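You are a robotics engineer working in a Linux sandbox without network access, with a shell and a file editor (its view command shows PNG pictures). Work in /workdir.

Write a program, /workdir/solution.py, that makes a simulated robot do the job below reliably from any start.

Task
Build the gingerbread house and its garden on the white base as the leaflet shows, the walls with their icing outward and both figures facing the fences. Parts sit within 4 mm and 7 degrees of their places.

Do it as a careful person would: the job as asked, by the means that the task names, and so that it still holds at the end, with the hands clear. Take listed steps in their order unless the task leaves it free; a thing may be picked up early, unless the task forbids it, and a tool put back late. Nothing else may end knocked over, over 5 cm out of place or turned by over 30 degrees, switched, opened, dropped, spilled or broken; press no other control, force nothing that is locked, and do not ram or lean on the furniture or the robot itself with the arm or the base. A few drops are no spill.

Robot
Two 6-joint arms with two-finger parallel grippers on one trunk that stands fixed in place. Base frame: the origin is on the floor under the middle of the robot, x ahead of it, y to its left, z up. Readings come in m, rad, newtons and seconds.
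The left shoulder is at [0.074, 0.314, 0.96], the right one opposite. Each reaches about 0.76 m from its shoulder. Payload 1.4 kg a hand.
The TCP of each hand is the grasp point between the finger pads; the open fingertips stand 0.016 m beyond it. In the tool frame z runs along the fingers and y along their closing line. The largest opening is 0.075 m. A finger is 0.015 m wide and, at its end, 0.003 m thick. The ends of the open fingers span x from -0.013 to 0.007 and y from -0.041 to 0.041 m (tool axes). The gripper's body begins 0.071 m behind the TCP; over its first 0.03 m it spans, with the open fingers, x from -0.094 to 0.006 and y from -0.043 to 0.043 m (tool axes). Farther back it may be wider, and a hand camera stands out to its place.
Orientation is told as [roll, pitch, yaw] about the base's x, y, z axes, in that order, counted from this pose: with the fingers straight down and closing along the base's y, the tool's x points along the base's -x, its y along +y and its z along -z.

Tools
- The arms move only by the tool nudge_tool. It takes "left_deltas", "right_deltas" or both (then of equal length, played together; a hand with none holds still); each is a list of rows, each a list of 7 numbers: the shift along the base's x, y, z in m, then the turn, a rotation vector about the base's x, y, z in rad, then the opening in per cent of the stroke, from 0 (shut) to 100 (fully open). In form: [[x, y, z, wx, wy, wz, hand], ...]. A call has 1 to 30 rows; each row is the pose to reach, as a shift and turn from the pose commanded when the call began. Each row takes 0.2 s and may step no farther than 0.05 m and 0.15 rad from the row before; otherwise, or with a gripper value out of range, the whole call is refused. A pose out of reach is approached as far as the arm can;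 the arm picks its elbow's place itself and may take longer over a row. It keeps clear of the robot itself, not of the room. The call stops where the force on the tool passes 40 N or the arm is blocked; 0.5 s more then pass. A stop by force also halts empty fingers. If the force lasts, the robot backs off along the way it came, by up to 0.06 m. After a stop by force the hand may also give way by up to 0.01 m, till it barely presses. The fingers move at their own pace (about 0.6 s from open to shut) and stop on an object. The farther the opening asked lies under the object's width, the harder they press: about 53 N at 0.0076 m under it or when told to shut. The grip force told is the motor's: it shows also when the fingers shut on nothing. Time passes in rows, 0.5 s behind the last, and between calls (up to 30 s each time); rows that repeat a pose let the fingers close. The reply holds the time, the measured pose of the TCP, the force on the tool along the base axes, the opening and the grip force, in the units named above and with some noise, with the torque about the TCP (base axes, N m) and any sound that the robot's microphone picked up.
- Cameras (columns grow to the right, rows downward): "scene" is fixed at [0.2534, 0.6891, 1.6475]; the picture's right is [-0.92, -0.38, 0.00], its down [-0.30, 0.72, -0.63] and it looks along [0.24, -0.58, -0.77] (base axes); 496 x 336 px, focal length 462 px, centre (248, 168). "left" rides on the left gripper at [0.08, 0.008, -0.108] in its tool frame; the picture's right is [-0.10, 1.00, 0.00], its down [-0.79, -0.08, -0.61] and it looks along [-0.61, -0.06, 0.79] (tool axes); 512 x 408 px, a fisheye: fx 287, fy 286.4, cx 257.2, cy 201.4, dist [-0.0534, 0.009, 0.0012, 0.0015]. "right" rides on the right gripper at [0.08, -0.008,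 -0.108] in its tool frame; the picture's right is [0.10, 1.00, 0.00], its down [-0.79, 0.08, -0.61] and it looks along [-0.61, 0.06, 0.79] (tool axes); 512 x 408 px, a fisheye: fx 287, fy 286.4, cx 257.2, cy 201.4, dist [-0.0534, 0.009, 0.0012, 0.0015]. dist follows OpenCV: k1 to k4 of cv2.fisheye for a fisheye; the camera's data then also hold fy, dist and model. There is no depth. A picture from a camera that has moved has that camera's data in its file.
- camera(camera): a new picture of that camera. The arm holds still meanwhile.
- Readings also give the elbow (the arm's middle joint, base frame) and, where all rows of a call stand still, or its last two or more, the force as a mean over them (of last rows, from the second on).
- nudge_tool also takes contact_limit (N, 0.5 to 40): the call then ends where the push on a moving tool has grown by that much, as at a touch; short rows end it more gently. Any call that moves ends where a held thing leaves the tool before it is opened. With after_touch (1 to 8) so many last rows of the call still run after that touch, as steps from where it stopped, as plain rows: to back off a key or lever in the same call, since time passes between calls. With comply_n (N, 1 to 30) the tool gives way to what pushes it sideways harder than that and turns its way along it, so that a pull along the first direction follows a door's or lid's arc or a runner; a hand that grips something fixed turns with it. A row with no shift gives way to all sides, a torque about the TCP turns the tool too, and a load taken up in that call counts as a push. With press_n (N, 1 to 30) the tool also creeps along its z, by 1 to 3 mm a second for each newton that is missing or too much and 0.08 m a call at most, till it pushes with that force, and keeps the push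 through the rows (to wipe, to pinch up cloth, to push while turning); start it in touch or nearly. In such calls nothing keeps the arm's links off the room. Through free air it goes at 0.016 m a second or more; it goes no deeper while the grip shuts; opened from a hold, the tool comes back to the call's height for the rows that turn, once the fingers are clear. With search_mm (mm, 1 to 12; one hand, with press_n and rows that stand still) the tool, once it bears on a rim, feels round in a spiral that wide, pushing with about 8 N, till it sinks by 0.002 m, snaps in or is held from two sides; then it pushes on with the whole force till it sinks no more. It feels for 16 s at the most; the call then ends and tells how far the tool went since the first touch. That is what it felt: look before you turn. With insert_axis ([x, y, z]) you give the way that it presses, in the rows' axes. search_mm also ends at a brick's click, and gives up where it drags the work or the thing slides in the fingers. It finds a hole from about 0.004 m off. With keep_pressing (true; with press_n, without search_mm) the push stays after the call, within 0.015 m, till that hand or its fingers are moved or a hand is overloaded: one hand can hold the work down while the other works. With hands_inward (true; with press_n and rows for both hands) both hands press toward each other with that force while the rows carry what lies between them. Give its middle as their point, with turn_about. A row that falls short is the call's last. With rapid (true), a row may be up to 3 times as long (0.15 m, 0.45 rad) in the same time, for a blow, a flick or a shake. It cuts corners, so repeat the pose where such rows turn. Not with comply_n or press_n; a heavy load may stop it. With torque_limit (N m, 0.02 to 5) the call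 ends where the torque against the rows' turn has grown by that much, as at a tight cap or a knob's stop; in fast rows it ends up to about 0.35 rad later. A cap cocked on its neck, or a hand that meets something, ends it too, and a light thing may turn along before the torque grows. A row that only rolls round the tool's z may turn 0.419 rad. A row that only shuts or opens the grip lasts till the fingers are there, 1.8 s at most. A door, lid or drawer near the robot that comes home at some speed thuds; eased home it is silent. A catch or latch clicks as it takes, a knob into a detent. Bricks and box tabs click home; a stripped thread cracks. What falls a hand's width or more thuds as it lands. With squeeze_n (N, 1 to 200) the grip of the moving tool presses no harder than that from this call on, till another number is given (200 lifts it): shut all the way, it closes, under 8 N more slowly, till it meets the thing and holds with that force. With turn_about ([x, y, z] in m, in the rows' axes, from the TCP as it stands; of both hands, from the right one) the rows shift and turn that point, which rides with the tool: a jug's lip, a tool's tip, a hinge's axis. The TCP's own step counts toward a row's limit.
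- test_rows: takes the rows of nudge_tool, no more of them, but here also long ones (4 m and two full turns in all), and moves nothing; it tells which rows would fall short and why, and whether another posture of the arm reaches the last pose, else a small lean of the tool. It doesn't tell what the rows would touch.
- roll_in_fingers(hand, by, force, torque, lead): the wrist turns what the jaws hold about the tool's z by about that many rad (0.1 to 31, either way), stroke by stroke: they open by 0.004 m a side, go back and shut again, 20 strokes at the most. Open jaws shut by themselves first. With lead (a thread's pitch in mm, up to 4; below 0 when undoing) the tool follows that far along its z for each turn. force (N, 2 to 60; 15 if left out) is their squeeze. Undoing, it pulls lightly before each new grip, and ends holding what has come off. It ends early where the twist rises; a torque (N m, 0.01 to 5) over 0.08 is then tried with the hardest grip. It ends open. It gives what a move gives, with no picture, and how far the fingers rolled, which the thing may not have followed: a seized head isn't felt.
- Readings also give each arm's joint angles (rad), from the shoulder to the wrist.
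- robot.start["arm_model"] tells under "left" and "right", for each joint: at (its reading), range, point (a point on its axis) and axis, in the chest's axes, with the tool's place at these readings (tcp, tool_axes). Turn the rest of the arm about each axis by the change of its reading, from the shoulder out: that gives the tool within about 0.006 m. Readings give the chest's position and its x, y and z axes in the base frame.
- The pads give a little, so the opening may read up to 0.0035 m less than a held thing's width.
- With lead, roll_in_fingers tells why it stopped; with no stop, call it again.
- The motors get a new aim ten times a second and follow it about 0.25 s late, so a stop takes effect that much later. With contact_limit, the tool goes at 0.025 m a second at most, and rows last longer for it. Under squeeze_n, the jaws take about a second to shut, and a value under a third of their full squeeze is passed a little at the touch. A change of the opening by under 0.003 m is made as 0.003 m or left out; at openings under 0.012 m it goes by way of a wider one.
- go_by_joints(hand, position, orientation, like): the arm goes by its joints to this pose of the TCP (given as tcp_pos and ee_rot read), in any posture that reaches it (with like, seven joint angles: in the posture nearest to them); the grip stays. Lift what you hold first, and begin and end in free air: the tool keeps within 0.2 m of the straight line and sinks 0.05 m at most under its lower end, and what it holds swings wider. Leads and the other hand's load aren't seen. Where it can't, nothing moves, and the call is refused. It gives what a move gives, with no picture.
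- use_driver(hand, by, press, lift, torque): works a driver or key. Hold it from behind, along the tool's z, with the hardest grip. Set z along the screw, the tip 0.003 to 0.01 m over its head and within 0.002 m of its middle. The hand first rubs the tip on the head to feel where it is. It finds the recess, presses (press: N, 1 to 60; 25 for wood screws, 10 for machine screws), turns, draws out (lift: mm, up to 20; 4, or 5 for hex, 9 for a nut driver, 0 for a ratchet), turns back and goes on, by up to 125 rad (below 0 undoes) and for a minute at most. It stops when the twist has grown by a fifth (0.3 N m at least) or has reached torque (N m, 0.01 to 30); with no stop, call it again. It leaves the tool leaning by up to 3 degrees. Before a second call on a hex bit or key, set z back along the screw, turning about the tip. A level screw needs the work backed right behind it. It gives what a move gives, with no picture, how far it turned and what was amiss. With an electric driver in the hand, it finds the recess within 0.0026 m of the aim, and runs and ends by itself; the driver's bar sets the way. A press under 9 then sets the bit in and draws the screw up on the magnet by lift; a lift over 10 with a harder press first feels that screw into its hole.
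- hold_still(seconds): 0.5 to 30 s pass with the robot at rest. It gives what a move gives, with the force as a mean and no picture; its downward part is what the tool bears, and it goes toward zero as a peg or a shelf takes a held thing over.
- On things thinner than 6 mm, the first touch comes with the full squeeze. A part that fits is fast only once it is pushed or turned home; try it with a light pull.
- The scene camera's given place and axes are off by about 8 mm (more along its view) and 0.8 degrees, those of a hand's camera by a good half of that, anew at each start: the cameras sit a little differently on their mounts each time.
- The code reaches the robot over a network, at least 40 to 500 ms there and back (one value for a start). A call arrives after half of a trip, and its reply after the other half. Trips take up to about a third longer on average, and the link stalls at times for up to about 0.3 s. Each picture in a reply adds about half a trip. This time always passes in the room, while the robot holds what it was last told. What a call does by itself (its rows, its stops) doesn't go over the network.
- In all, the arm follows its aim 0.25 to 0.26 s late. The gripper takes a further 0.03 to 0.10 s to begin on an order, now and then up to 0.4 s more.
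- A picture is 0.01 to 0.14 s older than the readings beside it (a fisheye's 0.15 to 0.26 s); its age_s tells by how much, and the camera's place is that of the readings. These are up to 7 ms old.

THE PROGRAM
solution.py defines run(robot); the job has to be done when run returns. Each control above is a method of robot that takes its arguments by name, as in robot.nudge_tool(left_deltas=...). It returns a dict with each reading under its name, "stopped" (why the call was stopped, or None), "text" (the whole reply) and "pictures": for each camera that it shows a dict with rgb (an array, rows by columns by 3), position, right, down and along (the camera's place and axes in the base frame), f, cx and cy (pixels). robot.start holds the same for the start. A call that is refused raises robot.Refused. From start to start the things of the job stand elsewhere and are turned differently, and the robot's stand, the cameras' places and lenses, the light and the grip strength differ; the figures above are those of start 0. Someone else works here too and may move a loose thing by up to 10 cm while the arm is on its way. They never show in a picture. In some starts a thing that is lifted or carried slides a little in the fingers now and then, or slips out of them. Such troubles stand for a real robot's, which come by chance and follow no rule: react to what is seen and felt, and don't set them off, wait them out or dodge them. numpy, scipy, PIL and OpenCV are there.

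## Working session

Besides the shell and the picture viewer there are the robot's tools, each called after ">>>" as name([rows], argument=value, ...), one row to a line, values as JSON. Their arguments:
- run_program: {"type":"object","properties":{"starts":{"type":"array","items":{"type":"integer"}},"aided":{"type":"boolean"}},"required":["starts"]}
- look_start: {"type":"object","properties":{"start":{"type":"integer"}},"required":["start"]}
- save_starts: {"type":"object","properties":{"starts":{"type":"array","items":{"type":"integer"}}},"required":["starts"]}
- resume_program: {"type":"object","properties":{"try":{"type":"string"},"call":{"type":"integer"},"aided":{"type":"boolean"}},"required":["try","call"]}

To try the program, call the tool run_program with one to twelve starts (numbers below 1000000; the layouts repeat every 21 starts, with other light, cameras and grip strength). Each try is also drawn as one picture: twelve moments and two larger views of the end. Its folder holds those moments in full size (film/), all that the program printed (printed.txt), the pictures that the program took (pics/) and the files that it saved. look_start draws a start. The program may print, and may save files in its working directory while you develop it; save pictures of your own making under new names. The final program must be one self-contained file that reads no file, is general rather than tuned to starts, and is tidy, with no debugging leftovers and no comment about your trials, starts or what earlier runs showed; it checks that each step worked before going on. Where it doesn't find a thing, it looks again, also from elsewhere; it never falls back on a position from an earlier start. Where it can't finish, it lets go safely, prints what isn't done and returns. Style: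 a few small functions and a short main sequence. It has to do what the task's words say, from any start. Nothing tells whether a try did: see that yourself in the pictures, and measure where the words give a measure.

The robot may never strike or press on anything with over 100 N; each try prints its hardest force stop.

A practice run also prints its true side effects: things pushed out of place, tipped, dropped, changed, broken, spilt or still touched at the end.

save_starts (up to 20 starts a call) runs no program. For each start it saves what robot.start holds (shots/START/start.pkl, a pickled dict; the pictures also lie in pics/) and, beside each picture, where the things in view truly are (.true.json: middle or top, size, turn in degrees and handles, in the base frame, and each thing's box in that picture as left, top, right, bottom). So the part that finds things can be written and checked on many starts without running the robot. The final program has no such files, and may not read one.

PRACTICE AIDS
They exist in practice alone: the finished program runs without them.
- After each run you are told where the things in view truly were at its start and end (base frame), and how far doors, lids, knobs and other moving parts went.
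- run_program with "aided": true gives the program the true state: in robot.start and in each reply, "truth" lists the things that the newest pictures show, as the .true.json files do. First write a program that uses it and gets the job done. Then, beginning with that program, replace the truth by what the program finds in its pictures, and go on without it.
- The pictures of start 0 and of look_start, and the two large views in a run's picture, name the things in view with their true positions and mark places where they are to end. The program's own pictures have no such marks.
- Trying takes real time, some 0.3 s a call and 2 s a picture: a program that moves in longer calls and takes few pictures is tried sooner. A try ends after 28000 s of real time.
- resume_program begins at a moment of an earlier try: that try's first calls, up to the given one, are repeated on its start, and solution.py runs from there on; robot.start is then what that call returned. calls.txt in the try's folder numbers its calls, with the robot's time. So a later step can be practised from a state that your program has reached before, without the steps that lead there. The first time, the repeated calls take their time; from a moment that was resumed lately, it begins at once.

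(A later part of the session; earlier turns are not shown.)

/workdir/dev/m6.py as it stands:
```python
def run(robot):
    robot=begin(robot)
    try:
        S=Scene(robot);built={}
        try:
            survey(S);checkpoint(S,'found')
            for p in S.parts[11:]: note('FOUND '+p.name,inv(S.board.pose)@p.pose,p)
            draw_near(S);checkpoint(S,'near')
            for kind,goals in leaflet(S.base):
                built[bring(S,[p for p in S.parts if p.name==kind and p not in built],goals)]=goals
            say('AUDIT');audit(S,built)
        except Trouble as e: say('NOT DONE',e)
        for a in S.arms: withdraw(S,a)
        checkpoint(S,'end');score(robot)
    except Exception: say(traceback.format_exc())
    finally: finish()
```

```bash
cd /workdir; dev/mk.sh dev/m6.py; cat src/p5_room.py src/p6a_scene.py src/p6b_find.py
```

```text
# ---------------------------------------------------------------- free room

SHELF = block(box(0, 0, 350, 900), 600, 885, GREY) + block(box(-50, 0, 300, 160), 885, 1500, GREY)
SURROUNDS = block(box(200, 0, 900, 900), -40, -12, WOOD) + loft(level(box(350, 50, 306, 500), -12), level(box(400, 50, 206, 500), 330), WHITE)
LOWER_HALF = unit(np.array([p for p in itertools.product((-1, 0, 1), (-1, 0, 1), (-1, 0)) if any(p)], float)) * 0.042


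class Room:
    """How high the things stand, over a grid of the base frame; also spread sideways by some margins."""
    CELL, CORNER, SIZE = 2 * MM, np.array([-0.2, -0.8]), (650, 800)
    MARGINS = np.array([0, 2, 4, 6, 10, 16, 24]) * MM

    def __init__(self, bodies, shunned=None):
        heights = np.zeros(self.SIZE, np.float32)
        if shunned is not None:
            np.maximum.at(heights, self.cells(shunned), shunned[:, 2] + 25 * MM)
            heights = self.spread(heights, 25 * MM)
        for body, face in ((body, face) for body in bodies for face in body.faces):
            normal = body.pose[:3, :3] @ face.normal
            if normal[2] > 0.05:
                loop = apply(body.pose, face.loops[0])
                mask = np.zeros(self.SIZE, np.uint8)
                cv2.fillPoly(mask, [np.round((apply(body.pose, edge)[:, 1::-1] - self.CORNER[::-1]) / self.CELL * 16).astype(np.int32)
                                    for edge in face.loops], 1, shift=4)
                i, j = np.nonzero(mask)
                z = (normal @ loop[0] - (np.c_[i, j] * self.CELL + self.CORNER) @ normal[:2]) / normal[2]
                heights[i, j] = np.maximum(heights[i, j], np.minimum(z, loop[:, 2].max()))
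        self.layers = np.stack([self.spread(heights, margin) for margin in self.MARGINS], -1)

    def spread(self, heights, margin):
        return cv2.dilate(heights, cv2.getStructuringElement(cv2.MORPH_ELLIPSE, (2 * round(margin / self.CELL) + 1,) * 2))

    def cells(self, points):
        return tuple(np.moveaxis(np.clip((points[..., :2] - self.CORNER) / self.CELL + 0.5, 0, np.subtract(self.SIZE, 1)).astype(np.int32), -1, 0))

    def height(self, points, margin=0):
        return self.layers[..., np.searchsorted(self.MARGINS, margin)][self.cells(points)]

    def clearance(self, points):
        """The least distance from each set of points to the things, up to the largest margin; negative inside them."""
        above = (points[..., 2:].astype(np.float32) - self.layers[self.cells(points)]).min(-2)
        return np.where(above[..., 0] < 0, above[..., 0], np.minimum(above, self.MARGINS).max(-1))


def arm_points(arm, q, opening, load=()):
    """Points on the hand, the wrist and the load (given in the tool's frame) at joint angles q."""
    tool = arm.tool_at(q)
    apart = tool[..., None, :3, 1] * np.asarray(opening)[..., None, None] / 2
    wrist = (arm.spheres(q)[..., None, :] + LOWER_HALF).reshape(*q.shape[:-1], -1, 3)
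    return np.concatenate([apply(tool, np.vstack([HAND_SKIN, np.reshape(load, (-1, 3))])), wrist,
                           apply(tool, FINGER_SKINS[0]) + apart, apply(tool, FINGER_SKINS[1]) - apart], -2)


def raised(arm, q, height):
    """Joint angles that hold the tool higher and a little nearer, turned about as before."""
    tool = arm.tool_at(q)
    inward = unit((shoulder(arm.side) - tool[:3, 3]) * (1, 1, 0))
    return np.clip(arm.joints(pose(height * (Z + 0.3 * inward)) @ tool)[0], JOINT_MIN + 0.04, JOINT_MAX - 0.04) if height else q


def route(arm, room, goal, load=()):
    """The lowest way by the joints to the goal that keeps well clear of the things, even if the load slides; nearer only at its ends."""
    load = np.vstack([load, load - arm.tool[2, :3] * 12 * MM]) if len(load) else load
    ends = room.clearance(arm_points(arm, np.array([arm.q, goal]), arm.opening, load))
    best, heights = (-np.inf, None, 0), (0, 0.03, 0.07, 0.12)
    for first, last, middle in sorted(itertools.product(heights, heights, (0, 0.06, 0.14)), key=sum):
        a, b = raised(arm, arm.q, first), raised(arm, goal, last)
        path = [a, raised(arm, (a + b) / 2, middle), b, goal]
        steps = np.array([q for p, r in zip([arm.q, *path], path) for q in arm.between(p, r, 0.25)])
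        gone = np.cumsum(np.linalg.norm(np.diff(arm.tool_at(np.vstack([arm.q, steps]))[:, :3, 3], axis=0), axis=1))
        wanted = np.minimum(24 * MM, np.minimum(ends[0] + 0.3 * gone, ends[1] + 0.3 * (gone[-1] - gone))) - 4 * MM
        clear = room.clearance(arm_points(arm, steps, arm.opening, load))
        if (clear >= wanted).all():
            return path
        best = max(best, (-np.sum(np.maximum(wanted - clear, 0) / (np.maximum(clear, 0) + 3 * MM)), path, clear.min()), key=lambda item: item[0])
    if best[2] < min(ends.min(), 0) - 4 * MM:
        raise Trouble(f'the {arm.name} arm has no free way')
    return best[1]


# ---------------------------------------------------------------- what is known of the kit, and looking at it

BOARD_HEIGHT = 0.752
BACK, NOWHERE = pose(-Z * 45 * MM), pose(-Z)


class Seat:
    """A place for a part: a pose on a support, the depth and width of its slot, and the poses by which the part comes there."""

    def __init__(self, support, place, depth=0, width=0, way=(), catches=()):
        self.support, self.place, self.depth, self.width = support, place, depth * MM, width * MM
        self.catches, self.up = [height * MM for height in (depth, *catches) if height], place[2, :3]
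        self.way = list(way) or [self.above(self.depth + 28 * MM)]

    def above(self, height):
        return pose(self.up * height)

    @property
    def pose(self):
        return self.support.pose @ self.place


def spot(x, y, z=0, yaw=0):
    return pose(np.array([x, y, z]) * MM, Z * yaw * DEG)


class Scene:
    def __init__(self, robot):
        self.arms = [Arm(robot, 'left'), Arm(robot, 'right')]
        kit = pose((0.54, 0, BOARD_HEIGHT))
        self.board, self.base = Body('board', BOARD, kit), Body('base', BASE, kit)
        self.parts = [Body(kind, SHAPES[kind], kit @ spot(x, y)) for kind, x, y in RACKED]
        for part, (kind, x, y) in zip(self.parts, RACKED):
            part.seat = Seat(self.board, spot(x, y), 16 if kind == 'stick' else RACK_TOP, 10)
        self.parts += [Body(kind, SHAPES[kind], NOWHERE) for kind in ('roof', 'roof', 'chimney')]
        self.luck = np.random.default_rng(0)

    def on(self, support):
        return [support] + [part for part in self.parts if part.seat and part.seat.support is support]

    def other(self, arm):
        return self.arms[arm is self.arms[0]]

    def table(self):
        return Body('table', TABLE, self.board.pose)

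    def room(self, *but, shunned=None):
        things = [self.board, self.base, Body('', SURROUNDS, self.board.pose), Body('', SHELF, pose())] + [part for part in self.parts if part.seat]
        return Room([thing for thing in things if thing not in but], shunned)

    def travel(self, arm, goal, opening=None):
        """Takes an arm through free air to joint angles."""
        other = self.other(arm)
        room = self.room(shunned=arm_points(other, other.q, other.opening, other.load()))
        arm.follow(route(arm, room, goal, arm.load()), (0.3, 0.5, 0.5, 0.3) if arm.part else (0.5, 0.8, 0.8, 0.5), opening=opening)

    def ready(self, arm, tool, opening):
        """Brings the open hand to just before a grip. First the fingers shut once in free air, which sets their count."""
        self.park(self.other(arm))
        rises = np.array([raised(arm, arm.q, height) for height in (0, 0.03, 0.07, 0.12)])
        k = np.argmax(np.minimum(self.room().clearance(arm_points(arm, rises, 0)), 10 * MM))
        if k:
            self.travel(arm, rises[k])
        arm.jaws(0)
        arm.jaws(opening)
        self.travel(arm, arm.nearest(tool @ BACK))
        arm.pin()

    def park(self, arm):
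        goal = inverse(pose((0.24, 0.5 * arm.side, 0.99)) @ FINGERS_DOWN, arm.side)[0]
        if abs(goal - arm.q).max() > 0.1:
            self.travel(arm, goal)

    def look(self, *arms, reaches=(14, 4), slid=1):
        """Takes pictures and places them by the board and the base; the arms' calibrations learn from that."""
        views, freedoms = [arm.view() for arm in arms], []
        for arm, view in zip(arms, views):
            riders = view.masks + [arm.part] * bool(arm.part)
            if arm.part:
                arm.part.pose = arm.tool @ arm.hold
            freedoms += [arm.freedom(view, riders), loose([view] + riders, view.pose, 0.7, 0.15)]
        for arm, view in zip(arms, views):
            view.masks = view.masks + self.other(arm).hand() + self.other(arm).limb()
        freedoms.append(loose(self.on(self.base), self.base.pose, (slid, slid, 0), (0, 0, 0.3 * slid)))
        found, agree = fit(views, [self.board, self.base], self.parts, freedoms, reaches)
        for arm, view, (unknowns, cover) in zip(arms, views, found[::2]):
            arm.learn(view, unknowns, cover)
        note('look %s %s' % (agree[self.base], agree[self.board]))
        return views

    def refine(self, views, part, freedom, reaches=(10, 4)):
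        """Fits a part to placed views; gives the share of its edges that agree."""
        good, total = fit(views, [self.board, self.base] + self.parts + [self.table()], [], [freedom], reaches)[1][part]
        return good / (total + 10)

    def find_kit(self):
        """Finds the board in the pictures of both hands, and starts their calibration."""
        for x, y, pitch in ((0.3, 0.19, 0), (0.42, 0.19, -20), (0.3, 0.33, -10), (0.36, 0.16, 10)):
            views = []
            for arm in self.arms:
                arm.follow([inverse(pose((x, y * arm.side, 0.99), Y * pitch * DEG) @ FINGERS_DOWN, arm.side)[0]])
                arm.errors, arm.doubt = np.zeros(len(arm.DOUBT)), np.diag(arm.DOUBT)
                views.append(arm.view())
            grid, kit = floor_plan(np.array([0.54, 0, BOARD_HEIGHT]), 0.55, 5 * MM), self.on(self.board) + [self.base]
            rests = spin(Z, np.arange(-16, 17, 4) * DEG)
            scans = scan([Chart(view, []) for view in views], BOARD + BASE, rests, grid)
            place = leaders((area, pose(point) @ rest) for rest, areas in zip(rests, scans) for area, point in peaks(areas, grid, 1))[0][1]
            for body in kit:
                body.pose = place @ body.seat.place if body.seat else place
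            for arm, view, doubt in zip(self.arms, views, (1, 0)):
                freedoms = [arm.freedom(view, view.masks), loose([view] + view.masks, view.pose, 1.5, 0.3),
                            loose(kit, place, np.array([15, 15, 0]) * doubt + 0.01, np.array([0, 0, 2]) * doubt)]
                found, agree = fit([view], [self.board, self.base] + self.parts, [], freedoms, (44, 22, 10, 4))
                arm.learn(view, *found[0])
                view.agree = agree
            if all(view.agree[self.base][0] > 0.6 * view.agree[self.base][1] + 20 for view in views):
                return
        raise Trouble('the kit was not found')

    def vantages(self, arm, target, distances, room, dip=0.6):
        """Joint angles from which the arm's camera looks down at the target, well clear of the things."""
        tools = pose(turn=self.luck.uniform(-0.8, 0.8, (2500, 3)) * (1, 1, 0)) @ spin(Z, self.luck.uniform(-2.4, 2.4, 2500)) @ FINGERS_DOWN
        cameras = tools @ arm.mount
        rays = unit(cameras[:, :3, 2] - 0.3 * cameras[:, :3, 1])
        tools[:, :3, 3] = target - self.luck.uniform(*distances, (2500, 1)) * rays - cameras[:, :3, 3]
        q, leeway = arm.joints(tools)
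        q = q[(leeway > 8 * MM) & (q[:, 1] > -0.55) & (rays[:, 2] < -dip) & (tools[:, 2, 3] > BOARD_HEIGHT + 0.09)][:300]
        return q[room.clearance(arm_points(arm, q, arm.opening)) > 20 * MM] if len(q) else q

    def inspect(self, place, part=None):
        """Pictures of a place from two sides, taken by the nearer arm; the first is from above, or where the part that is there shows best."""
        arm, views = self.arms[int(place[1] < 0)], []
        self.park(self.other(arm))
        for far, dip in ((0.27, 0.65), (0.34, 0.45), (0.5, 0.3)):
            q = self.vantages(arm, place, (far - 0.09, far), self.room(), min(dip, 0.4) if part else dip)
            if len(q) > 10:
                break
        else:
            return views
        eyes = arm.camera_at(q)[:, :3, 3]
        sides = unit(eyes - place)
        first = self.clearest(eyes, part) if part else np.argmax(sides[:, 2] - 0.1 * abs(q - arm.q).max(1))
        for k in first, np.argmax(np.linalg.norm(sides - sides[first], axis=1) - 0.15 * abs(q - q[first]).max(1)):
            self.travel(arm, q[k], 40 * MM)
            views += self.look(arm)
        return views

    def watch(self, arm, part, tools):
        """Sends the other arm to where it sees most of a part that the arm will bring through these tool poses; gives the arms that can look."""
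        other, place = self.other(arm), tools[-1] @ arm.hold
        room = self.room(shunned=np.vstack(arm_points(arm, arm.joints(np.array(tools + [tools[-1] @ BACK]))[0], 30 * MM, arm.load())))
        there = Body(part.name, part.faces, place)
        q = self.vantages(other, there.middle, (0.22, 0.42), room, 0.35)
        if not len(q):
            return [arm]
        self.travel(other, q[self.clearest(other.camera_at(q)[:, :3, 3], there, arm.hand(tools[-1]))])
        return [arm, other]

    def clearest(self, eyes, part, more=()):
        """Which of the eyes sees most of a part."""
        facing = abs(unit(eyes - part.middle) @ part.pose[:3, 2 if part.name == 'roof' else 0]) * (part.name not in ('chimney', 'stick'))
        promise = (0.2 + facing) / np.linalg.norm(eyes - part.middle, axis=1) * self.luck.uniform(0.7, 1, len(eyes))
        things = [part, *more] + [other for other in self.parts if other.seat and other is not part]
        return max(np.argsort(-promise)[:30], key=lambda k: showing(things, eyes[k], part.middle) * np.linalg.norm(eyes[k] - part.middle) ** 0.5)

    def calibrate(self, arm):
        """Looks at the kit from the postures that teach most about the arm's errors."""
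        for x, y in ((-40, 60), (-20, 130), (0, 20), (-60, 100)):
            q = self.vantages(arm, at(self.board.pose, np.array([x, y * arm.side, 20]) * MM), (0.24, 0.26), self.room())
            if len(q):
                tried = arm.errors + arm.doubt.T[:, None] * 1e-3
                moves = inv(arm.camera_at(q)) @ arm.camera_at(q, tried)
                unsure = np.sqrt(((moves[..., :3, 3] * 3) ** 2).sum((0, 2)) + ((moves[..., :3, :3] - np.eye(3)) ** 2).sum((0, 2, 3)) / 2)
                self.travel(arm, q[np.argmax(unsure / (4 + abs(q - arm.q).max(1)))])
                self.look(arm, reaches=(30, 10, 4))


# ---------------------------------------------------------------- finding parts that lie loose

SWEEP = [(-20, -240), (-110, -40), (150, -150), (60, 40), (-80, 220), (90, 250), (-200, -200), (-200, 120), (180, 100), (0, 380)]
ON_ITS_SIDES = [spin(axis, turn * DEG) for axis in (X, Y) for turn in (90, -90)]
RESTS = {'roof': [pose()], 'chimney': [pose(), ON_ITS_SIDES[0], ON_ITS_SIDES[2], spin(X, np.pi)], 'stick': ON_ITS_SIDES[:1],
         **dict.fromkeys(OUTLINES, ON_ITS_SIDES[2:])}


def lying(part, place, rest, yaw):
    """The pose in which a part lies with its middle over a place."""
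    points = apply(rest, part.points)
    return pose(place, Z * yaw * DEG) @ pose(-(points.min(0) + points.max(0) * (1, 1, 0)) / (2, 2, 1)) @ rest


def guesses(scene, views, part, place):
    """The poses round a place in which the part would explain the views best, each unlike the others."""
    known = [scene.table(), scene.board, scene.base] + [other for other in scene.parts if other.seat]
    grid = floor_plan(place, 0.22, 2.5 * MM)
    grid[..., 2] = scene.room(*scene.parts).height(grid, 6 * MM)
    allowed = (abs(apply(inv(scene.board.pose), grid)[..., :2] - (-20 * MM, 30 * MM)) < (210 * MM, 370 * MM)).all(-1)
    rests = [lying(part, np.zeros(3), rest, yaw) for rest in RESTS[part.name] for yaw in range(0, 180 if part.name == 'roof' else 360, 15)]
    scans, found = scan([Chart(view, known) for view in views], part.faces, rests, grid), []
    for area, guess in leaders(((area, pose(point) @ rest) for rest, areas in zip(rests, scans) for area, point in peaks(areas * allowed, grid, 3)), 999):
        twins = [guess] + [guess @ spin(Z, np.pi)] * (part.name not in OUTLINES)
        if area > 1e-4 and all(np.any(np.array(gap(twin, other)) > (25 * MM, 40 * DEG)) for other in found for twin in twins):
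            found.append(guess)
    return found[:8]


def identify(scene, views, part, place):
    """Fits a part round a place in every likely way; gives the best share of agreeing edges and leaves it in that pose."""
    def fitted(guess):
        part.pose, tilt = guess, 1 if part.name == 'chimney' else 5
        share = scene.refine(views, part, loose([part], pose(part.middle), (3, 3, tilt), (tilt, tilt, 6)), (14, 8, 4))
        note('guess %.2f' % share, inv(scene.board.pose) @ part.pose, part)
        return share, part.pose

    best = 0, NOWHERE
    for guess in guesses(scene, views, part, place):
        best = leaders([best, fitted(guess)])[0] if best[0] < 0.8 else best
    if part.name == 'chimney' and 0.15 < best[0] < 0.8:
        turns = [spin(Z, np.pi / 2), spin(X, np.pi), spin(X, np.pi) @ spin(Z, np.pi / 2)]
        best = leaders([best] + [fitted(best[1] @ spot(0, 0, 20) @ turn @ spot(0, 0, -20)) for turn in turns])[0]
    share, part.pose = best
    return share


def find(scene, part, seats=()):
    """Looks for a part in the given slots, then where it was last, then all over the board and round it."""
    places = [part.middle] * int(part.pose[2, 3] > 0) + [at(scene.board.pose, (x * MM, y * MM, 0)) for x, y in SWEEP]
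    part.seat = None
    for seat in (seat for seat in seats if seat.depth):
        part.pose = seat.pose
        share = scene.refine(scene.inspect(part.middle, part), part, sway(part, seat, 2), (14, 4))
        note('in slot %.2f' % share, inv(seat.pose) @ part.pose, part)
        if share > 0.45:
            part.seat = seat
            return
    for place in places[:1] + places * 2:
        for closer in (False, True):
            part.pose, place = NOWHERE, np.r_[place[:2], BOARD_HEIGHT]
            views = scene.inspect(place)
            share = identify(scene, views, part, place) if views else 0
            if share > (0.45 if closer else 0.7) + 0.15 * (part.name in OUTLINES):
                part.seat = Seat(scene.board, inv(scene.board.pose) @ part.pose)
                return
            if share < 0.21:
                break
            place = part.middle
    part.pose = NOWHERE
    raise Trouble(f'the {part.name} was not found')
```

>>> run_program(starts=[252,254,257,261,262,264,265,267,268,256,269,271], aided=true)

```text
start 252: the program ran to its end; ended at 720 s after 262 calls; force stops 0; side effects: none; picture: runs/042_start252/film.png
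truly, at the start (base frame, m): gingerbread gable middle [0.685, 0.295, 0.807], turned -90.0 degrees; gingerbread wall middle [0.575, 0.295, 0.784], turned -90.0 degrees; gingerbread roof panel middle [0.555, -0.172, 0.764], turned 96.0 degrees; gingerbread figure middle [0.46, 0.337, 0.787], turned -90.0 degrees; wafer fence middle [0.43, 0.105, 0.772], turned -90.0 degrees; gingerbread gable middle [0.63, 0.295, 0.807], turned -90.0 degrees; gingerbread wall middle [0.52, 0.295, 0.784], turned -90.0 degrees; gingerbread roof panel middle [0.72, -0.196, 0.764], turned -44.0 degrees; gingerbread figure middle [0.46, 0.253, 0.787], turned -90.0 degrees; wafer fence middle [0.43, -0.005, 0.772], turned -90.0 degrees; chocolate chimney middle [0.469, 0.076, 0.772], turned 18.0 degrees; forked tree half middle [0.43, -0.115, 0.792], turned -90.0 degrees; pointed tree half middle [0.43, -0.218, 0.799], turned -90.0 degrees; peppermint stick middle [0.5, -0.235, 0.787], turned -90.0 degrees; pastry board middle [0.57, 0.05, 0.754], turned -90.0 degrees; grooved house base middle [0.61, 0.05, 0.763], turned -90.0 degrees
truly, at the end (base frame, m): gingerbread gable middle [0.552, 0.05, 0.815], turned -88.0 degrees; gingerbread wall middle [0.6, 0.096, 0.792], turned -178.0 degrees; gingerbread roof panel middle [0.555, -0.172, 0.764], turned 96.0 degrees; gingerbread figure middle [0.46, 0.337, 0.787], turned -90.0 degrees; wafer fence middle [0.43, 0.105, 0.772], turned -90.0 degrees; gingerbread gable middle [0.651, 0.053, 0.815], turned 92.0 degrees; gingerbread wall middle [0.603, 0.008, 0.792], turned 2.0 degrees; gingerbread roof panel middle [0.72, -0.196, 0.764], turned -44.0 degrees; gingerbread figure middle [0.46, 0.253, 0.787], turned -90.0 degrees; wafer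 fence middle [0.43, -0.005, 0.772], turned -90.0 degrees; chocolate chimney middle [0.539, -0.244, 0.772], turned -30.0 degrees; forked tree half middle [0.43, -0.115, 0.792], turned -90.0 degrees; pointed tree half middle [0.43, -0.218, 0.799], turned -90.0 degrees; peppermint stick middle [0.5, -0.235, 0.787], turned -90.0 degrees; grooved house base middle [0.567, 0.051, 0.763], turned -88.0 degrees; pastry board middle [0.57, 0.05, 0.754], turned -90.0 degrees
solution.py:1710: RuntimeWarning: invalid value encountered in arccos
  g=l.grip;return str((at(g,Z*PAD)*1e3).round())+' %s c%.1f tilt%3d cam%s lean %d/%d open %d/%d to %s'%(l.arm.name[0],l.cost,np.degrees(np.arccos(-g[2,2])),'dn' if g[2,0]<0 else 'up',round(l.source.lean/DEG),round(l.target.lean/DEG),l.source.opening/MM,l.target.opening/MM,(l.target.seat.place[:2,3]*1e3).round())

start 254: the program ran to its end; ended at 2103 s after 794 calls; force stops 0; side effects: none; picture: runs/042_start254/film.png
truly, at the start (base frame, m): gingerbread gable middle [0.535, 0.145, 0.807], turned -90.0 degrees; gingerbread wall middle [0.425, 0.145, 0.784], turned -90.0 degrees; gingerbread roof panel middle [0.437, -0.348, 0.764], turned 0.0 degrees; gingerbread figure middle [0.31, 0.187, 0.787], turned -90.0 degrees; wafer fence middle [0.28, -0.045, 0.772], turned -90.0 degrees; gingerbread gable middle [0.48, 0.145, 0.807], turned -90.0 degrees; gingerbread wall middle [0.37, 0.145, 0.784], turned -90.0 degrees; gingerbread roof panel middle [0.566, -0.368, 0.764], turned 151.0 degrees; gingerbread figure middle [0.31, 0.103, 0.787], turned -90.0 degrees; wafer fence middle [0.28, -0.155, 0.772], turned -90.0 degrees; chocolate chimney middle [0.635, -0.233, 0.755], turned 18.0 degrees; forked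 tree half middle [0.28, -0.265, 0.792], turned -90.0 degrees; pointed tree half middle [0.28, -0.368, 0.799], turned -90.0 degrees; peppermint stick middle [0.35, -0.385, 0.787], turned -90.0 degrees; grooved house base middle [0.46, -0.1, 0.763], turned -90.0 degrees; pastry board middle [0.42, -0.1, 0.754], turned -90.0 degrees
truly, at the end (base frame, m): gingerbread gable middle [0.546, -0.1, 0.815], turned 90.0 degrees; gingerbread wall middle [0.496, -0.056, 0.792], turned -180.0 degrees; gingerbread roof panel middle [0.497, -0.138, 0.854], turned -90.0 degrees; gingerbread figure middle [0.461, 0.012, 0.795], turned -90.0 degrees; wafer fence middle [0.372, -0.048, 0.78], turned -90.0 degrees; gingerbread gable middle [0.447, -0.101, 0.815], turned -90.0 degrees; gingerbread wall middle [0.497, -0.144, 0.792], turned 0.0 degrees; gingerbread roof panel middle [0.498, -0.063, 0.854], turned -90.0 degrees; gingerbread figure middle [0.417, -0.214, 0.795], turned -90.0 degrees; wafer fence middle [0.372, -0.153, 0.78], turned -90.0 degrees; chocolate chimney middle [0.497, -0.1, 0.888], turned -90.0 degrees; forked tree half middle [0.501, -0.214, 0.8], turned -90.0 degrees; pointed tree half middle [0.501, -0.214, 0.807], turned 0.0 degrees; peppermint stick middle [0.377, 0.02, 0.795], turned -88.0 degrees

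start 257: the program ran to its end; ended at 1909 s after 761 calls; force stops 0; side effects: none; picture: runs/042_start257/film.png
truly, at the start (base frame, m): gingerbread gable middle [0.685, 0.245, 0.807], turned -90.0 degrees; gingerbread wall middle [0.575, 0.245, 0.784], turned -90.0 degrees; gingerbread roof panel middle [0.587, -0.248, 0.764], turned 0.0 degrees; gingerbread figure middle [0.46, 0.287, 0.787], turned -90.0 degrees; wafer fence middle [0.43, 0.055, 0.772], turned -90.0 degrees; gingerbread gable middle [0.63, 0.245, 0.807], turned -90.0 degrees; gingerbread wall middle [0.52, 0.245, 0.784], turned -90.0 degrees; gingerbread roof panel middle [0.708, -0.263, 0.764], turned 36.0 degrees; gingerbread figure middle [0.46, 0.203, 0.787], turned -90.0 degrees; wafer fence middle [0.43, -0.055, 0.772], turned -90.0 degrees; chocolate chimney middle [0.467, -0.233, 0.772], turned 101.0 degrees; forked tree half middle [0.43, -0.165, 0.792], turned -90.0 degrees; pointed tree half middle [0.43, -0.268, 0.799], turned -90.0 degrees; peppermint stick middle [0.5, -0.285, 0.787], turned -90.0 degrees; pastry board middle [0.57, 0.0, 0.754], turned -90.0 degrees; grooved house base middle [0.61, 0.0, 0.763], turned -90.0 degrees
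truly, at the end (base frame, m): gingerbread gable middle [0.553, -0.003, 0.815], turned -91.0 degrees; gingerbread wall middle [0.603, 0.04, 0.792], turned 179.0 degrees; gingerbread roof panel middle [0.603, 0.033, 0.854], turned 89.0 degrees; gingerbread figure middle [0.57, 0.109, 0.795], turned -91.0 degrees; wafer fence middle [0.479, 0.051, 0.78], turned 89.0 degrees; gingerbread gable middle [0.652, -0.006, 0.815], turned 89.0 degrees; gingerbread wall middle [0.601, -0.048, 0.792], turned -1.0 degrees; gingerbread roof panel middle [0.603, -0.042, 0.854], turned 89.0 degrees; gingerbread figure middle [0.519, -0.116, 0.795], turned -91.0 degrees; wafer fence middle [0.476, -0.053, 0.78], turned -91.0 degrees; chocolate chimney middle [0.606, -0.005, 0.888], turned 89.0 degrees; forked tree half middle [0.604, -0.118, 0.8], turned -91.0 degrees; pointed tree half middle [0.605, -0.118, 0.807], turned 179.0 degrees; peppermint stick middle [0.485, 0.119, 0.795], turned -92.0 degrees

start 261: the program ran to its end; ended at 850 s after 292 calls; force stops 0; side effects: none; picture: runs/042_start261/film.png
truly, at the start (base frame, m): gingerbread gable middle [0.685, 0.145, 0.807], turned -90.0 degrees; gingerbread wall middle [0.575, 0.145, 0.784], turned -90.0 degrees; gingerbread roof panel middle [0.587, -0.348, 0.764], turned 0.0 degrees; gingerbread figure middle [0.46, 0.187, 0.787], turned -90.0 degrees; wafer fence middle [0.43, -0.045, 0.772], turned -90.0 degrees; gingerbread gable middle [0.63, 0.145, 0.807], turned -90.0 degrees; gingerbread wall middle [0.52, 0.145, 0.784], turned -90.0 degrees; gingerbread roof panel middle [0.703, -0.354, 0.764], turned 151.0 degrees; gingerbread figure middle [0.46, 0.103, 0.787], turned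 -90.0 degrees; wafer fence middle [0.43, -0.155, 0.772], turned -90.0 degrees; chocolate chimney middle [0.518, -0.346, 0.772], turned -15.0 degrees; forked tree half middle [0.43, -0.265, 0.792], turned -90.0 degrees; pointed tree half middle [0.43, -0.368, 0.799], turned -90.0 degrees; peppermint stick middle [0.5, -0.385, 0.787], turned -90.0 degrees; pastry board middle [0.57, -0.1, 0.754], turned -90.0 degrees; grooved house base middle [0.61, -0.1, 0.763], turned -90.0 degrees
truly, at the end (base frame, m): gingerbread gable middle [0.552, -0.1, 0.815], turned -91.0 degrees; gingerbread wall middle [0.575, 0.145, 0.784], turned -90.0 degrees; gingerbread roof panel middle [0.587, -0.348, 0.764], turned 0.0 degrees; gingerbread figure middle [0.454, 0.187, 0.787], turned -90.0 degrees; wafer fence middle [0.43, -0.045, 0.772], turned -90.0 degrees; gingerbread gable middle [0.648, -0.102, 0.815], turned 88.0 degrees; gingerbread wall middle [0.494, 0.144, 0.767], turned 90.0 degrees; gingerbread roof panel middle [0.703, -0.354, 0.764], turned 151.0 degrees; gingerbread figure middle [0.454, 0.103, 0.787], turned -90.0 degrees; wafer fence middle [0.43, -0.155, 0.772], turned -90.0 degrees; chocolate chimney middle [0.518, -0.346, 0.772], turned -15.0 degrees; forked tree half middle [0.43, -0.265, 0.792], turned -90.0 degrees; pointed tree half middle [0.43, -0.368, 0.799], turned -90.0 degrees; peppermint stick middle [0.5, -0.385, 0.787], turned -90.0 degrees

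start 262: the program ran to its end; ended at 950 s after 326 calls; force stops 0; side effects: none; picture: runs/042_start262/film.png
truly, at the start (base frame, m): gingerbread gable middle [0.635, 0.195, 0.807], turned -90.0 degrees; gingerbread wall middle [0.525, 0.195, 0.784], turned -90.0 degrees; gingerbread roof panel middle [0.514, -0.258, 0.764], turned 90.0 degrees; gingerbread figure middle [0.41, 0.237, 0.787], turned -90.0 degrees; wafer fence middle [0.38, 0.005, 0.772], turned -90.0 degrees; gingerbread gable middle [0.58, 0.195, 0.807], turned -90.0 degrees; gingerbread wall middle [0.47, 0.195, 0.784], turned -90.0 degrees; gingerbread roof panel middle [0.647, -0.298, 0.764], turned 0.0 degrees; gingerbread figure middle [0.41, 0.153, 0.787], turned -90.0 degrees; wafer fence middle [0.38, -0.105, 0.772], turned -90.0 degrees; chocolate chimney middle [0.418, -0.092, 0.772], turned -94.0 degrees; forked tree half middle [0.38, -0.215, 0.792], turned -90.0 degrees; pointed tree half middle [0.38, -0.318, 0.799], turned -90.0 degrees; peppermint stick middle [0.45, -0.335, 0.787], turned -90.0 degrees; pastry board middle [0.52, -0.05, 0.754], turned -90.0 degrees; grooved house base middle [0.56, -0.05, 0.763], turned -90.0 degrees
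truly, at the end (base frame, m): gingerbread gable middle [0.502, -0.048, 0.815], turned -92.0 degrees; gingerbread wall middle [0.55, -0.094, 0.792], turned -2.0 degrees; gingerbread roof panel middle [0.484, -0.265, 0.764], turned 90.0 degrees; gingerbread figure middle [0.41, 0.237, 0.787], turned -90.0 degrees; wafer fence middle [0.38, 0.005, 0.772], turned -90.0 degrees; gingerbread gable middle [0.601, -0.051, 0.815], turned 88.0 degrees; gingerbread wall middle [0.525, 0.202, 0.79], turned 90.0 degrees; gingerbread roof panel middle [0.647, -0.298, 0.764], turned 0.0 degrees; gingerbread figure middle [0.41, 0.153, 0.787], turned -90.0 degrees; wafer fence middle [0.38, -0.105, 0.772], turned -90.0 degrees; chocolate chimney middle [0.493, -0.337, 0.772], turned -90.0 degrees; forked tree half middle [0.38, -0.215, 0.792], turned -90.0 degrees; pointed tree half middle [0.38, -0.318, 0.799], turned -90.0 degrees; peppermint stick middle [0.45, -0.335, 0.787], turned -90.0 degrees

start 264: the program ran to its end; ended at 1702 s after 675 calls; force stops 0; side effects: none; picture: runs/042_start264/film.png
truly, at the start (base frame, m): gingerbread gable middle [0.635, 0.195, 0.807], turned -90.0 degrees; gingerbread wall middle [0.525, 0.195, 0.784], turned -90.0 degrees; gingerbread roof panel middle [0.537, -0.298, 0.764], turned 0.0 degrees; gingerbread figure middle [0.41, 0.237, 0.787], turned -90.0 degrees; wafer fence middle [0.38, 0.005, 0.772], turned -90.0 degrees; gingerbread gable middle [0.58, 0.195, 0.807], turned -90.0 degrees; gingerbread wall middle [0.47, 0.195, 0.784], turned -90.0 degrees; gingerbread roof panel middle [0.695, -0.353, 0.764], turned -94.0 degrees; gingerbread figure middle [0.41, 0.153, 0.787], turned -90.0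 degrees; wafer fence middle [0.38, -0.105, 0.772], turned -90.0 degrees; chocolate chimney middle [0.734, -0.185, 0.753], turned -97.0 degrees; forked tree half middle [0.38, -0.215, 0.792], turned -90.0 degrees; pointed tree half middle [0.38, -0.318, 0.799], turned -90.0 degrees; peppermint stick middle [0.45, -0.335, 0.787], turned -90.0 degrees; pastry board middle [0.52, -0.05, 0.754], turned -90.0 degrees; grooved house base middle [0.56, -0.05, 0.763], turned -90.0 degrees
truly, at the end (base frame, m): gingerbread gable middle [0.504, -0.048, 0.815], turned -91.0 degrees; gingerbread wall middle [0.555, -0.005, 0.792], turned 179.0 degrees; gingerbread roof panel middle [0.551, -0.087, 0.854], turned -91.0 degrees; gingerbread figure middle [0.521, 0.063, 0.795], turned -91.0 degrees; wafer fence middle [0.43, 0.005, 0.78], turned -91.0 degrees; gingerbread gable middle [0.603, -0.05, 0.815], turned 89.0 degrees; gingerbread wall middle [0.553, -0.094, 0.792], turned -1.0 degrees; gingerbread roof panel middle [0.556, -0.011, 0.854], turned -91.0 degrees; gingerbread figure middle [0.471, -0.162, 0.795], turned -91.0 degrees; wafer fence middle [0.428, -0.099, 0.78], turned -91.0 degrees; chocolate chimney middle [0.557, -0.049, 0.888], turned -91.0 degrees; forked tree half middle [0.556, -0.163, 0.8], turned -91.0 degrees; pointed tree half middle [0.556, -0.163, 0.807], turned -1.0 degrees; peppermint stick middle [0.436, 0.074, 0.795], turned -91.0 degrees
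truly, parts that move: linen top drawer slides from 0 (shut) to 230 (open) mm: -0 at the start, -0 to -0 on the way, -0 at the end

start 265: the program ran to its end; ended at 532 s after 195 calls; force stops 0; side effects: none; picture: runs/042_start265/film.png
truly, at the start (base frame, m): gingerbread gable middle [0.685, 0.295, 0.807], turned -90.0 degrees; gingerbread wall middle [0.575, 0.295, 0.784], turned -90.0 degrees; gingerbread roof panel middle [0.587, -0.198, 0.764], turned 0.0 degrees; gingerbread figure middle [0.46, 0.337, 0.787], turned -90.0 degrees; wafer fence middle [0.43, 0.105, 0.772], turned -90.0 degrees; gingerbread gable middle [0.63, 0.295, 0.807], turned -90.0 degrees; gingerbread wall middle [0.52, 0.295, 0.784], turned -90.0 degrees; gingerbread roof panel middle [0.732, -0.195, 0.764], turned 61.0 degrees; gingerbread figure middle [0.46, 0.253, 0.787], turned -90.0 degrees; wafer fence middle [0.43, -0.005, 0.772], turned -90.0 degrees; chocolate chimney middle [0.498, -0.158, 0.772], turned -90.0 degrees; forked tree half middle [0.43, -0.115, 0.792], turned -90.0 degrees; pointed tree half middle [0.43, -0.218, 0.799], turned -90.0 degrees; peppermint stick middle [0.5, -0.235, 0.787], turned -90.0 degrees; pastry board middle [0.57, 0.05, 0.754], turned -90.0 degrees; grooved house base middle [0.61, 0.05, 0.763], turned -90.0 degrees
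truly, at the end (base frame, m): gingerbread gable middle [0.55, 0.049, 0.815], turned -89.0 degrees; gingerbread wall middle [0.591, 0.101, 0.777], turned 125.0 degrees; gingerbread roof panel middle [0.587, -0.198, 0.764], turned 0.0 degrees; gingerbread figure middle [0.46, 0.337, 0.787], turned -90.0 degrees; wafer fence middle [0.43, 0.105, 0.772], turned -90.0 degrees; gingerbread gable middle [0.653, 0.05, 0.815], turned 91.0 degrees; gingerbread wall middle [0.601, 0.005, 0.792], turned 1.0 degrees; gingerbread roof panel middle [0.732, -0.195, 0.764], turned 62.0 degrees; gingerbread figure middle [0.46, 0.253, 0.787], turned -90.0 degrees; wafer fence middle [0.43, -0.005, 0.772], turned -90.0 degrees; chocolate chimney middle [0.498, -0.158, 0.772], turned -90.0 degrees; forked tree half middle [0.43, -0.115, 0.792], turned -90.0 degrees; pointed tree half middle [0.43, -0.218, 0.799], turned -90.0 degrees; peppermint stick middle [0.5, -0.235, 0.787], turned -90.0 degrees

start 267: the program ran to its end; ended at 994 s after 345 calls; force stops 0; side effects: none; picture: runs/042_start267/film.png
truly, at the start (base frame, m): gingerbread gable middle [0.585, 0.345, 0.807], turned -90.0 degrees; gingerbread wall middle [0.475, 0.345, 0.784], turned -90.0 degrees; gingerbread roof panel middle [0.487, -0.148, 0.764], turned 0.0 degrees; gingerbread figure middle [0.36, 0.387, 0.787], turned -90.0 degrees; wafer fence middle [0.33, 0.155, 0.772], turned -90.0 degrees; gingerbread gable middle [0.53, 0.345, 0.807], turned -90.0 degrees; gingerbread wall middle [0.42, 0.345, 0.784], turned -90.0 degrees; gingerbread roof panel middle [0.597, -0.148, 0.764], turned 0.0 degrees; gingerbread figure middle [0.36, 0.303, 0.787], turned -90.0 degrees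; wafer fence middle [0.33, 0.045, 0.772], turned -90.0 degrees; chocolate chimney middle [0.685, -0.091, 0.753], turned -63.0 degrees; forked tree half middle [0.33, -0.065, 0.792], turned -90.0 degrees; pointed tree half middle [0.33, -0.168, 0.799], turned -90.0 degrees; peppermint stick middle [0.4, -0.185, 0.787], turned -90.0 degrees; pastry board middle [0.47, 0.1, 0.754], turned -90.0 degrees; grooved house base middle [0.51, 0.1, 0.763], turned -90.0 degrees
truly, at the end (base frame, m): gingerbread gable middle [0.495, 0.099, 0.815], turned -90.0 degrees; gingerbread wall middle [0.545, 0.055, 0.792], turned 0.0 degrees; gingerbread roof panel middle [0.544, 0.137, 0.854], turned 90.0 degrees; gingerbread figure middle [0.36, 0.387, 0.787], turned -90.0 degrees; wafer fence middle [0.33, 0.155, 0.772], turned -90.0 degrees; gingerbread gable middle [0.595, 0.099, 0.815], turned 90.0 degrees; gingerbread roof panel middle [0.543, 0.062, 0.854], turned 90.0 degrees; gingerbread figure middle [0.36, 0.303, 0.787], turned -90.0 degrees; wafer fence middle [0.33, 0.045, 0.772], turned -90.0 degrees; chocolate chimney middle [0.685, -0.091, 0.753], turned -63.0 degrees; forked tree half middle [0.33, -0.065, 0.792], turned -90.0 degrees; pointed tree half middle [0.33, -0.168, 0.799], turned -90.0 degrees; peppermint stick middle [0.4, -0.185, 0.787], turned -90.0 degrees

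start 268: the program ran to its end; ended at 1718 s after 682 calls; force stops 0; side effects: none; picture: runs/042_start268/film.png
truly, at the start (base frame, m): gingerbread gable middle [0.685, 0.245, 0.807], turned -90.0 degrees; gingerbread wall middle [0.575, 0.245, 0.784], turned -90.0 degrees; gingerbread roof panel middle [0.587, -0.248, 0.764], turned 0.0 degrees; gingerbread figure middle [0.46, 0.287, 0.787], turned -90.0 degrees; wafer fence middle [0.43, 0.055, 0.772], turned -90.0 degrees; gingerbread gable middle [0.63, 0.245, 0.807], turned -90.0 degrees; gingerbread wall middle [0.52, 0.245, 0.784], turned -90.0 degrees; gingerbread roof panel middle [0.757, -0.237, 0.763], turned -9.0 degrees; gingerbread figure middle [0.46, 0.203, 0.787], turned -90.0 degrees; wafer fence middle [0.43, -0.055, 0.772], turned -90.0 degrees; chocolate chimney middle [0.483, -0.199, 0.772], turned 79.0 degrees; forked tree half middle [0.43, -0.165, 0.792], turned -90.0 degrees; pointed tree half middle [0.43, -0.268, 0.799], turned -90.0 degrees; peppermint stick middle [0.5, -0.285, 0.787], turned -90.0 degrees
truly, at the end (base frame, m): gingerbread gable middle [0.553, 0.002, 0.815], turned -88.0 degrees; gingerbread wall middle [0.601, 0.048, 0.792], turned -178.0 degrees; gingerbread roof panel middle [0.599, 0.041, 0.854], turned 92.0 degrees; gingerbread figure middle [0.564, 0.115, 0.795], turned -88.0 degrees; wafer fence middle [0.476, 0.052, 0.78], turned -88.0 degrees; gingerbread gable middle [0.652, 0.005, 0.815], turned 92.0 degrees; gingerbread wall middle [0.604, -0.041, 0.792], turned 2.0 degrees; gingerbread roof panel middle [0.604, -0.034, 0.854], turned -88.0 degrees; gingerbread figure middle [0.526, -0.113, 0.795], turned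 -88.0 degrees; wafer fence middle [0.479, -0.052, 0.78], turned 92.0 degrees; chocolate chimney middle [0.604, 0.003, 0.888], turned -88.0 degrees; forked tree half middle [0.611, -0.111, 0.8], turned 92.0 degrees; pointed tree half middle [0.611, -0.111, 0.807], turned -178.0 degrees; peppermint stick middle [0.478, 0.12, 0.795], turned -89.0 degrees

start 256: the program ran to its end; ended at 1947 s after 729 calls; force stops 0; side effects: none; picture: runs/042_start256/film.png
truly, at the start (base frame, m): gingerbread gable middle [0.635, 0.195, 0.807], turned -90.0 degrees; gingerbread wall middle [0.525, 0.195, 0.784], turned -90.0 degrees; gingerbread roof panel middle [0.537, -0.298, 0.764], turned 0.0 degrees; gingerbread figure middle [0.41, 0.237, 0.787], turned -90.0 degrees; wafer fence middle [0.38, 0.005, 0.772], turned -90.0 degrees; gingerbread gable middle [0.58, 0.195, 0.807], turned -90.0 degrees; gingerbread wall middle [0.47, 0.195, 0.784], turned -90.0 degrees; gingerbread roof panel middle [0.676, -0.31, 0.764], turned 100.0 degrees; gingerbread figure middle [0.41, 0.153, 0.787], turned -90.0 degrees; wafer fence middle [0.38, -0.105, 0.772], turned -90.0 degrees; chocolate chimney middle [0.431, -0.288, 0.772], turned -154.0 degrees; forked tree half middle [0.38, -0.215, 0.792], turned -90.0 degrees; pointed tree half middle [0.38, -0.318, 0.799], turned -90.0 degrees; peppermint stick middle [0.45, -0.335, 0.787], turned -90.0 degrees; pastry board middle [0.52, -0.05, 0.754], turned -90.0 degrees; grooved house base middle [0.56, -0.05, 0.763], turned -90.0 degrees
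truly, at the end (base frame, m): gingerbread gable middle [0.5, -0.047, 0.815], turned -91.0 degrees; gingerbread wall middle [0.551, -0.093, 0.792], turned -1.0 degrees; gingerbread roof panel middle [0.552, -0.086, 0.854], turned -92.0 degrees; gingerbread figure middle [0.52, 0.064, 0.795], turned -91.0 degrees; wafer fence middle [0.428, 0.006, 0.78], turned -91.0 degrees; gingerbread gable middle [0.602, -0.05, 0.815], turned 89.0 degrees; gingerbread wall middle [0.554, -0.004, 0.792], turned 179.0 degrees; gingerbread roof panel middle [0.553, -0.011, 0.854], turned 89.0 degrees; gingerbread figure middle [0.469, -0.161, 0.795], turned -91.0 degrees; wafer fence middle [0.426, -0.097, 0.78], turned -91.0 degrees; chocolate chimney middle [0.765, -0.215, 0.755], turned -157.0 degrees; forked tree half middle [0.555, -0.163, 0.8], turned -91.0 degrees; pointed tree half middle [0.554, -0.163, 0.807], turned -1.0 degrees; peppermint stick middle [0.435, 0.074, 0.795], turned -92.0 degrees

start 269: the program ran to its end; ended at 1750 s after 643 calls; force stops 0; side effects: ginger tree1 broken; picture: runs/042_start269/film.png
truly, at the start (base frame, m): gingerbread gable middle [0.635, 0.245, 0.807], turned -90.0 degrees; gingerbread wall middle [0.525, 0.245, 0.784], turned -90.0 degrees; gingerbread roof panel middle [0.537, -0.248, 0.764], turned 0.0 degrees; gingerbread figure middle [0.41, 0.287, 0.787], turned -90.0 degrees; wafer fence middle [0.38, 0.055, 0.772], turned -90.0 degrees; gingerbread gable middle [0.58, 0.245, 0.807], turned -90.0 degrees; gingerbread wall middle [0.47, 0.245, 0.784], turned -90.0 degrees; gingerbread roof panel middle [0.659, -0.258, 0.764], turned 166.0 degrees; gingerbread figure middle [0.41, 0.203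, 0.787], turned -90.0 degrees; wafer fence middle [0.38, -0.055, 0.772], turned -90.0 degrees; chocolate chimney middle [0.419, -0.218, 0.772], turned 155.0 degrees; forked tree half middle [0.38, -0.165, 0.792], turned -90.0 degrees; pointed tree half middle [0.38, -0.268, 0.799], turned -90.0 degrees; peppermint stick middle [0.45, -0.285, 0.787], turned -90.0 degrees
truly, at the end (base frame, m): gingerbread gable middle [0.506, 0.047, 0.832], turned -82.0 degrees; gingerbread wall middle [0.551, -0.044, 0.792], turned 2.0 degrees; gingerbread roof panel middle [0.556, 0.161, 0.767], turned 96.0 degrees; gingerbread figure middle [0.404, 0.286, 0.787], turned -90.0 degrees; wafer fence middle [0.377, 0.056, 0.772], turned -90.0 degrees; gingerbread gable middle [0.604, 0.05, 0.832], turned 97.0 degrees; gingerbread wall middle [0.553, 0.045, 0.794], turned -178.0 degrees; gingerbread roof panel middle [0.438, 0.045, 0.804], turned -88.0 degrees; gingerbread figure middle [0.41, 0.202, 0.787], turned -89.0 degrees; wafer fence middle [0.38, -0.055, 0.772], turned -90.0 degrees; chocolate chimney middle [0.428, 0.251, 0.784], turned -52.0 degrees; forked tree half middle [0.56, -0.114, 0.8], turned 92.0 degrees; pointed tree half middle [0.4, 0.063, 0.789], turned 21.0 degrees; peppermint stick middle [0.45, -0.285, 0.787], turned -90.0 degrees

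start 271: the program ran to its end; ended at 1577 s after 646 calls; force stops 0; side effects: none; picture: runs/042_start271/film.png
truly, at the start (base frame, m): gingerbread gable middle [0.585, 0.145, 0.807], turned -90.0 degrees; gingerbread wall middle [0.475, 0.145, 0.784], turned -90.0 degrees; gingerbread roof panel middle [0.487, -0.348, 0.764], turned 0.0 degrees; gingerbread figure middle [0.36, 0.187, 0.787], turned -90.0 degrees; wafer fence middle [0.33, -0.045, 0.772], turned -90.0 degrees; gingerbread gable middle [0.53, 0.145, 0.807], turned -90.0 degrees; gingerbread wall middle [0.42, 0.145, 0.784], turned -90.0 degrees; gingerbread roof panel middle [0.597, -0.348, 0.764], turned 0.0 degrees; gingerbread figure middle [0.36, 0.103, 0.787], turned -90.0 degrees; wafer fence middle [0.33, -0.155, 0.772], turned -90.0 degrees; chocolate chimney middle [0.369, -0.425, 0.772], turned -156.0 degrees; forked tree half middle [0.33, -0.265, 0.792], turned -90.0 degrees; pointed tree half middle [0.33, -0.368, 0.799], turned -90.0 degrees; peppermint stick middle [0.4, -0.385, 0.787], turned -90.0 degrees; pastry board middle [0.47, -0.1, 0.754], turned -90.0 degrees; grooved house base middle [0.51, -0.1, 0.763], turned -90.0 degrees
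truly, at the end (base frame, m): gingerbread gable middle [0.496, -0.1, 0.815], turned -90.0 degrees; gingerbread roof panel middle [0.546, -0.138, 0.854], turned -90.0 degrees; gingerbread figure middle [0.51, 0.012, 0.795], turned -90.0 degrees; wafer fence middle [0.42, -0.049, 0.78], turned -90.0 degrees; gingerbread gable middle [0.595, -0.1, 0.815], turned 90.0 degrees; gingerbread wall middle [0.546, -0.144, 0.792], turned 0.0 degrees; gingerbread roof panel middle [0.545, -0.063, 0.854], turned 90.0 degrees; gingerbread figure middle [0.465, -0.214, 0.795], turned -90.0 degrees; wafer fence middle [0.42, -0.152, 0.78], turned -90.0 degrees; chocolate chimney middle [0.543, -0.1, 0.888], turned -90.0 degrees; forked tree half middle [0.55, -0.214, 0.8], turned -90.0 degrees; pointed tree half middle [0.55, -0.214, 0.807], turned 0.0 degrees; peppermint stick middle [0.425, 0.02, 0.795], turned -89.0 degrees
```

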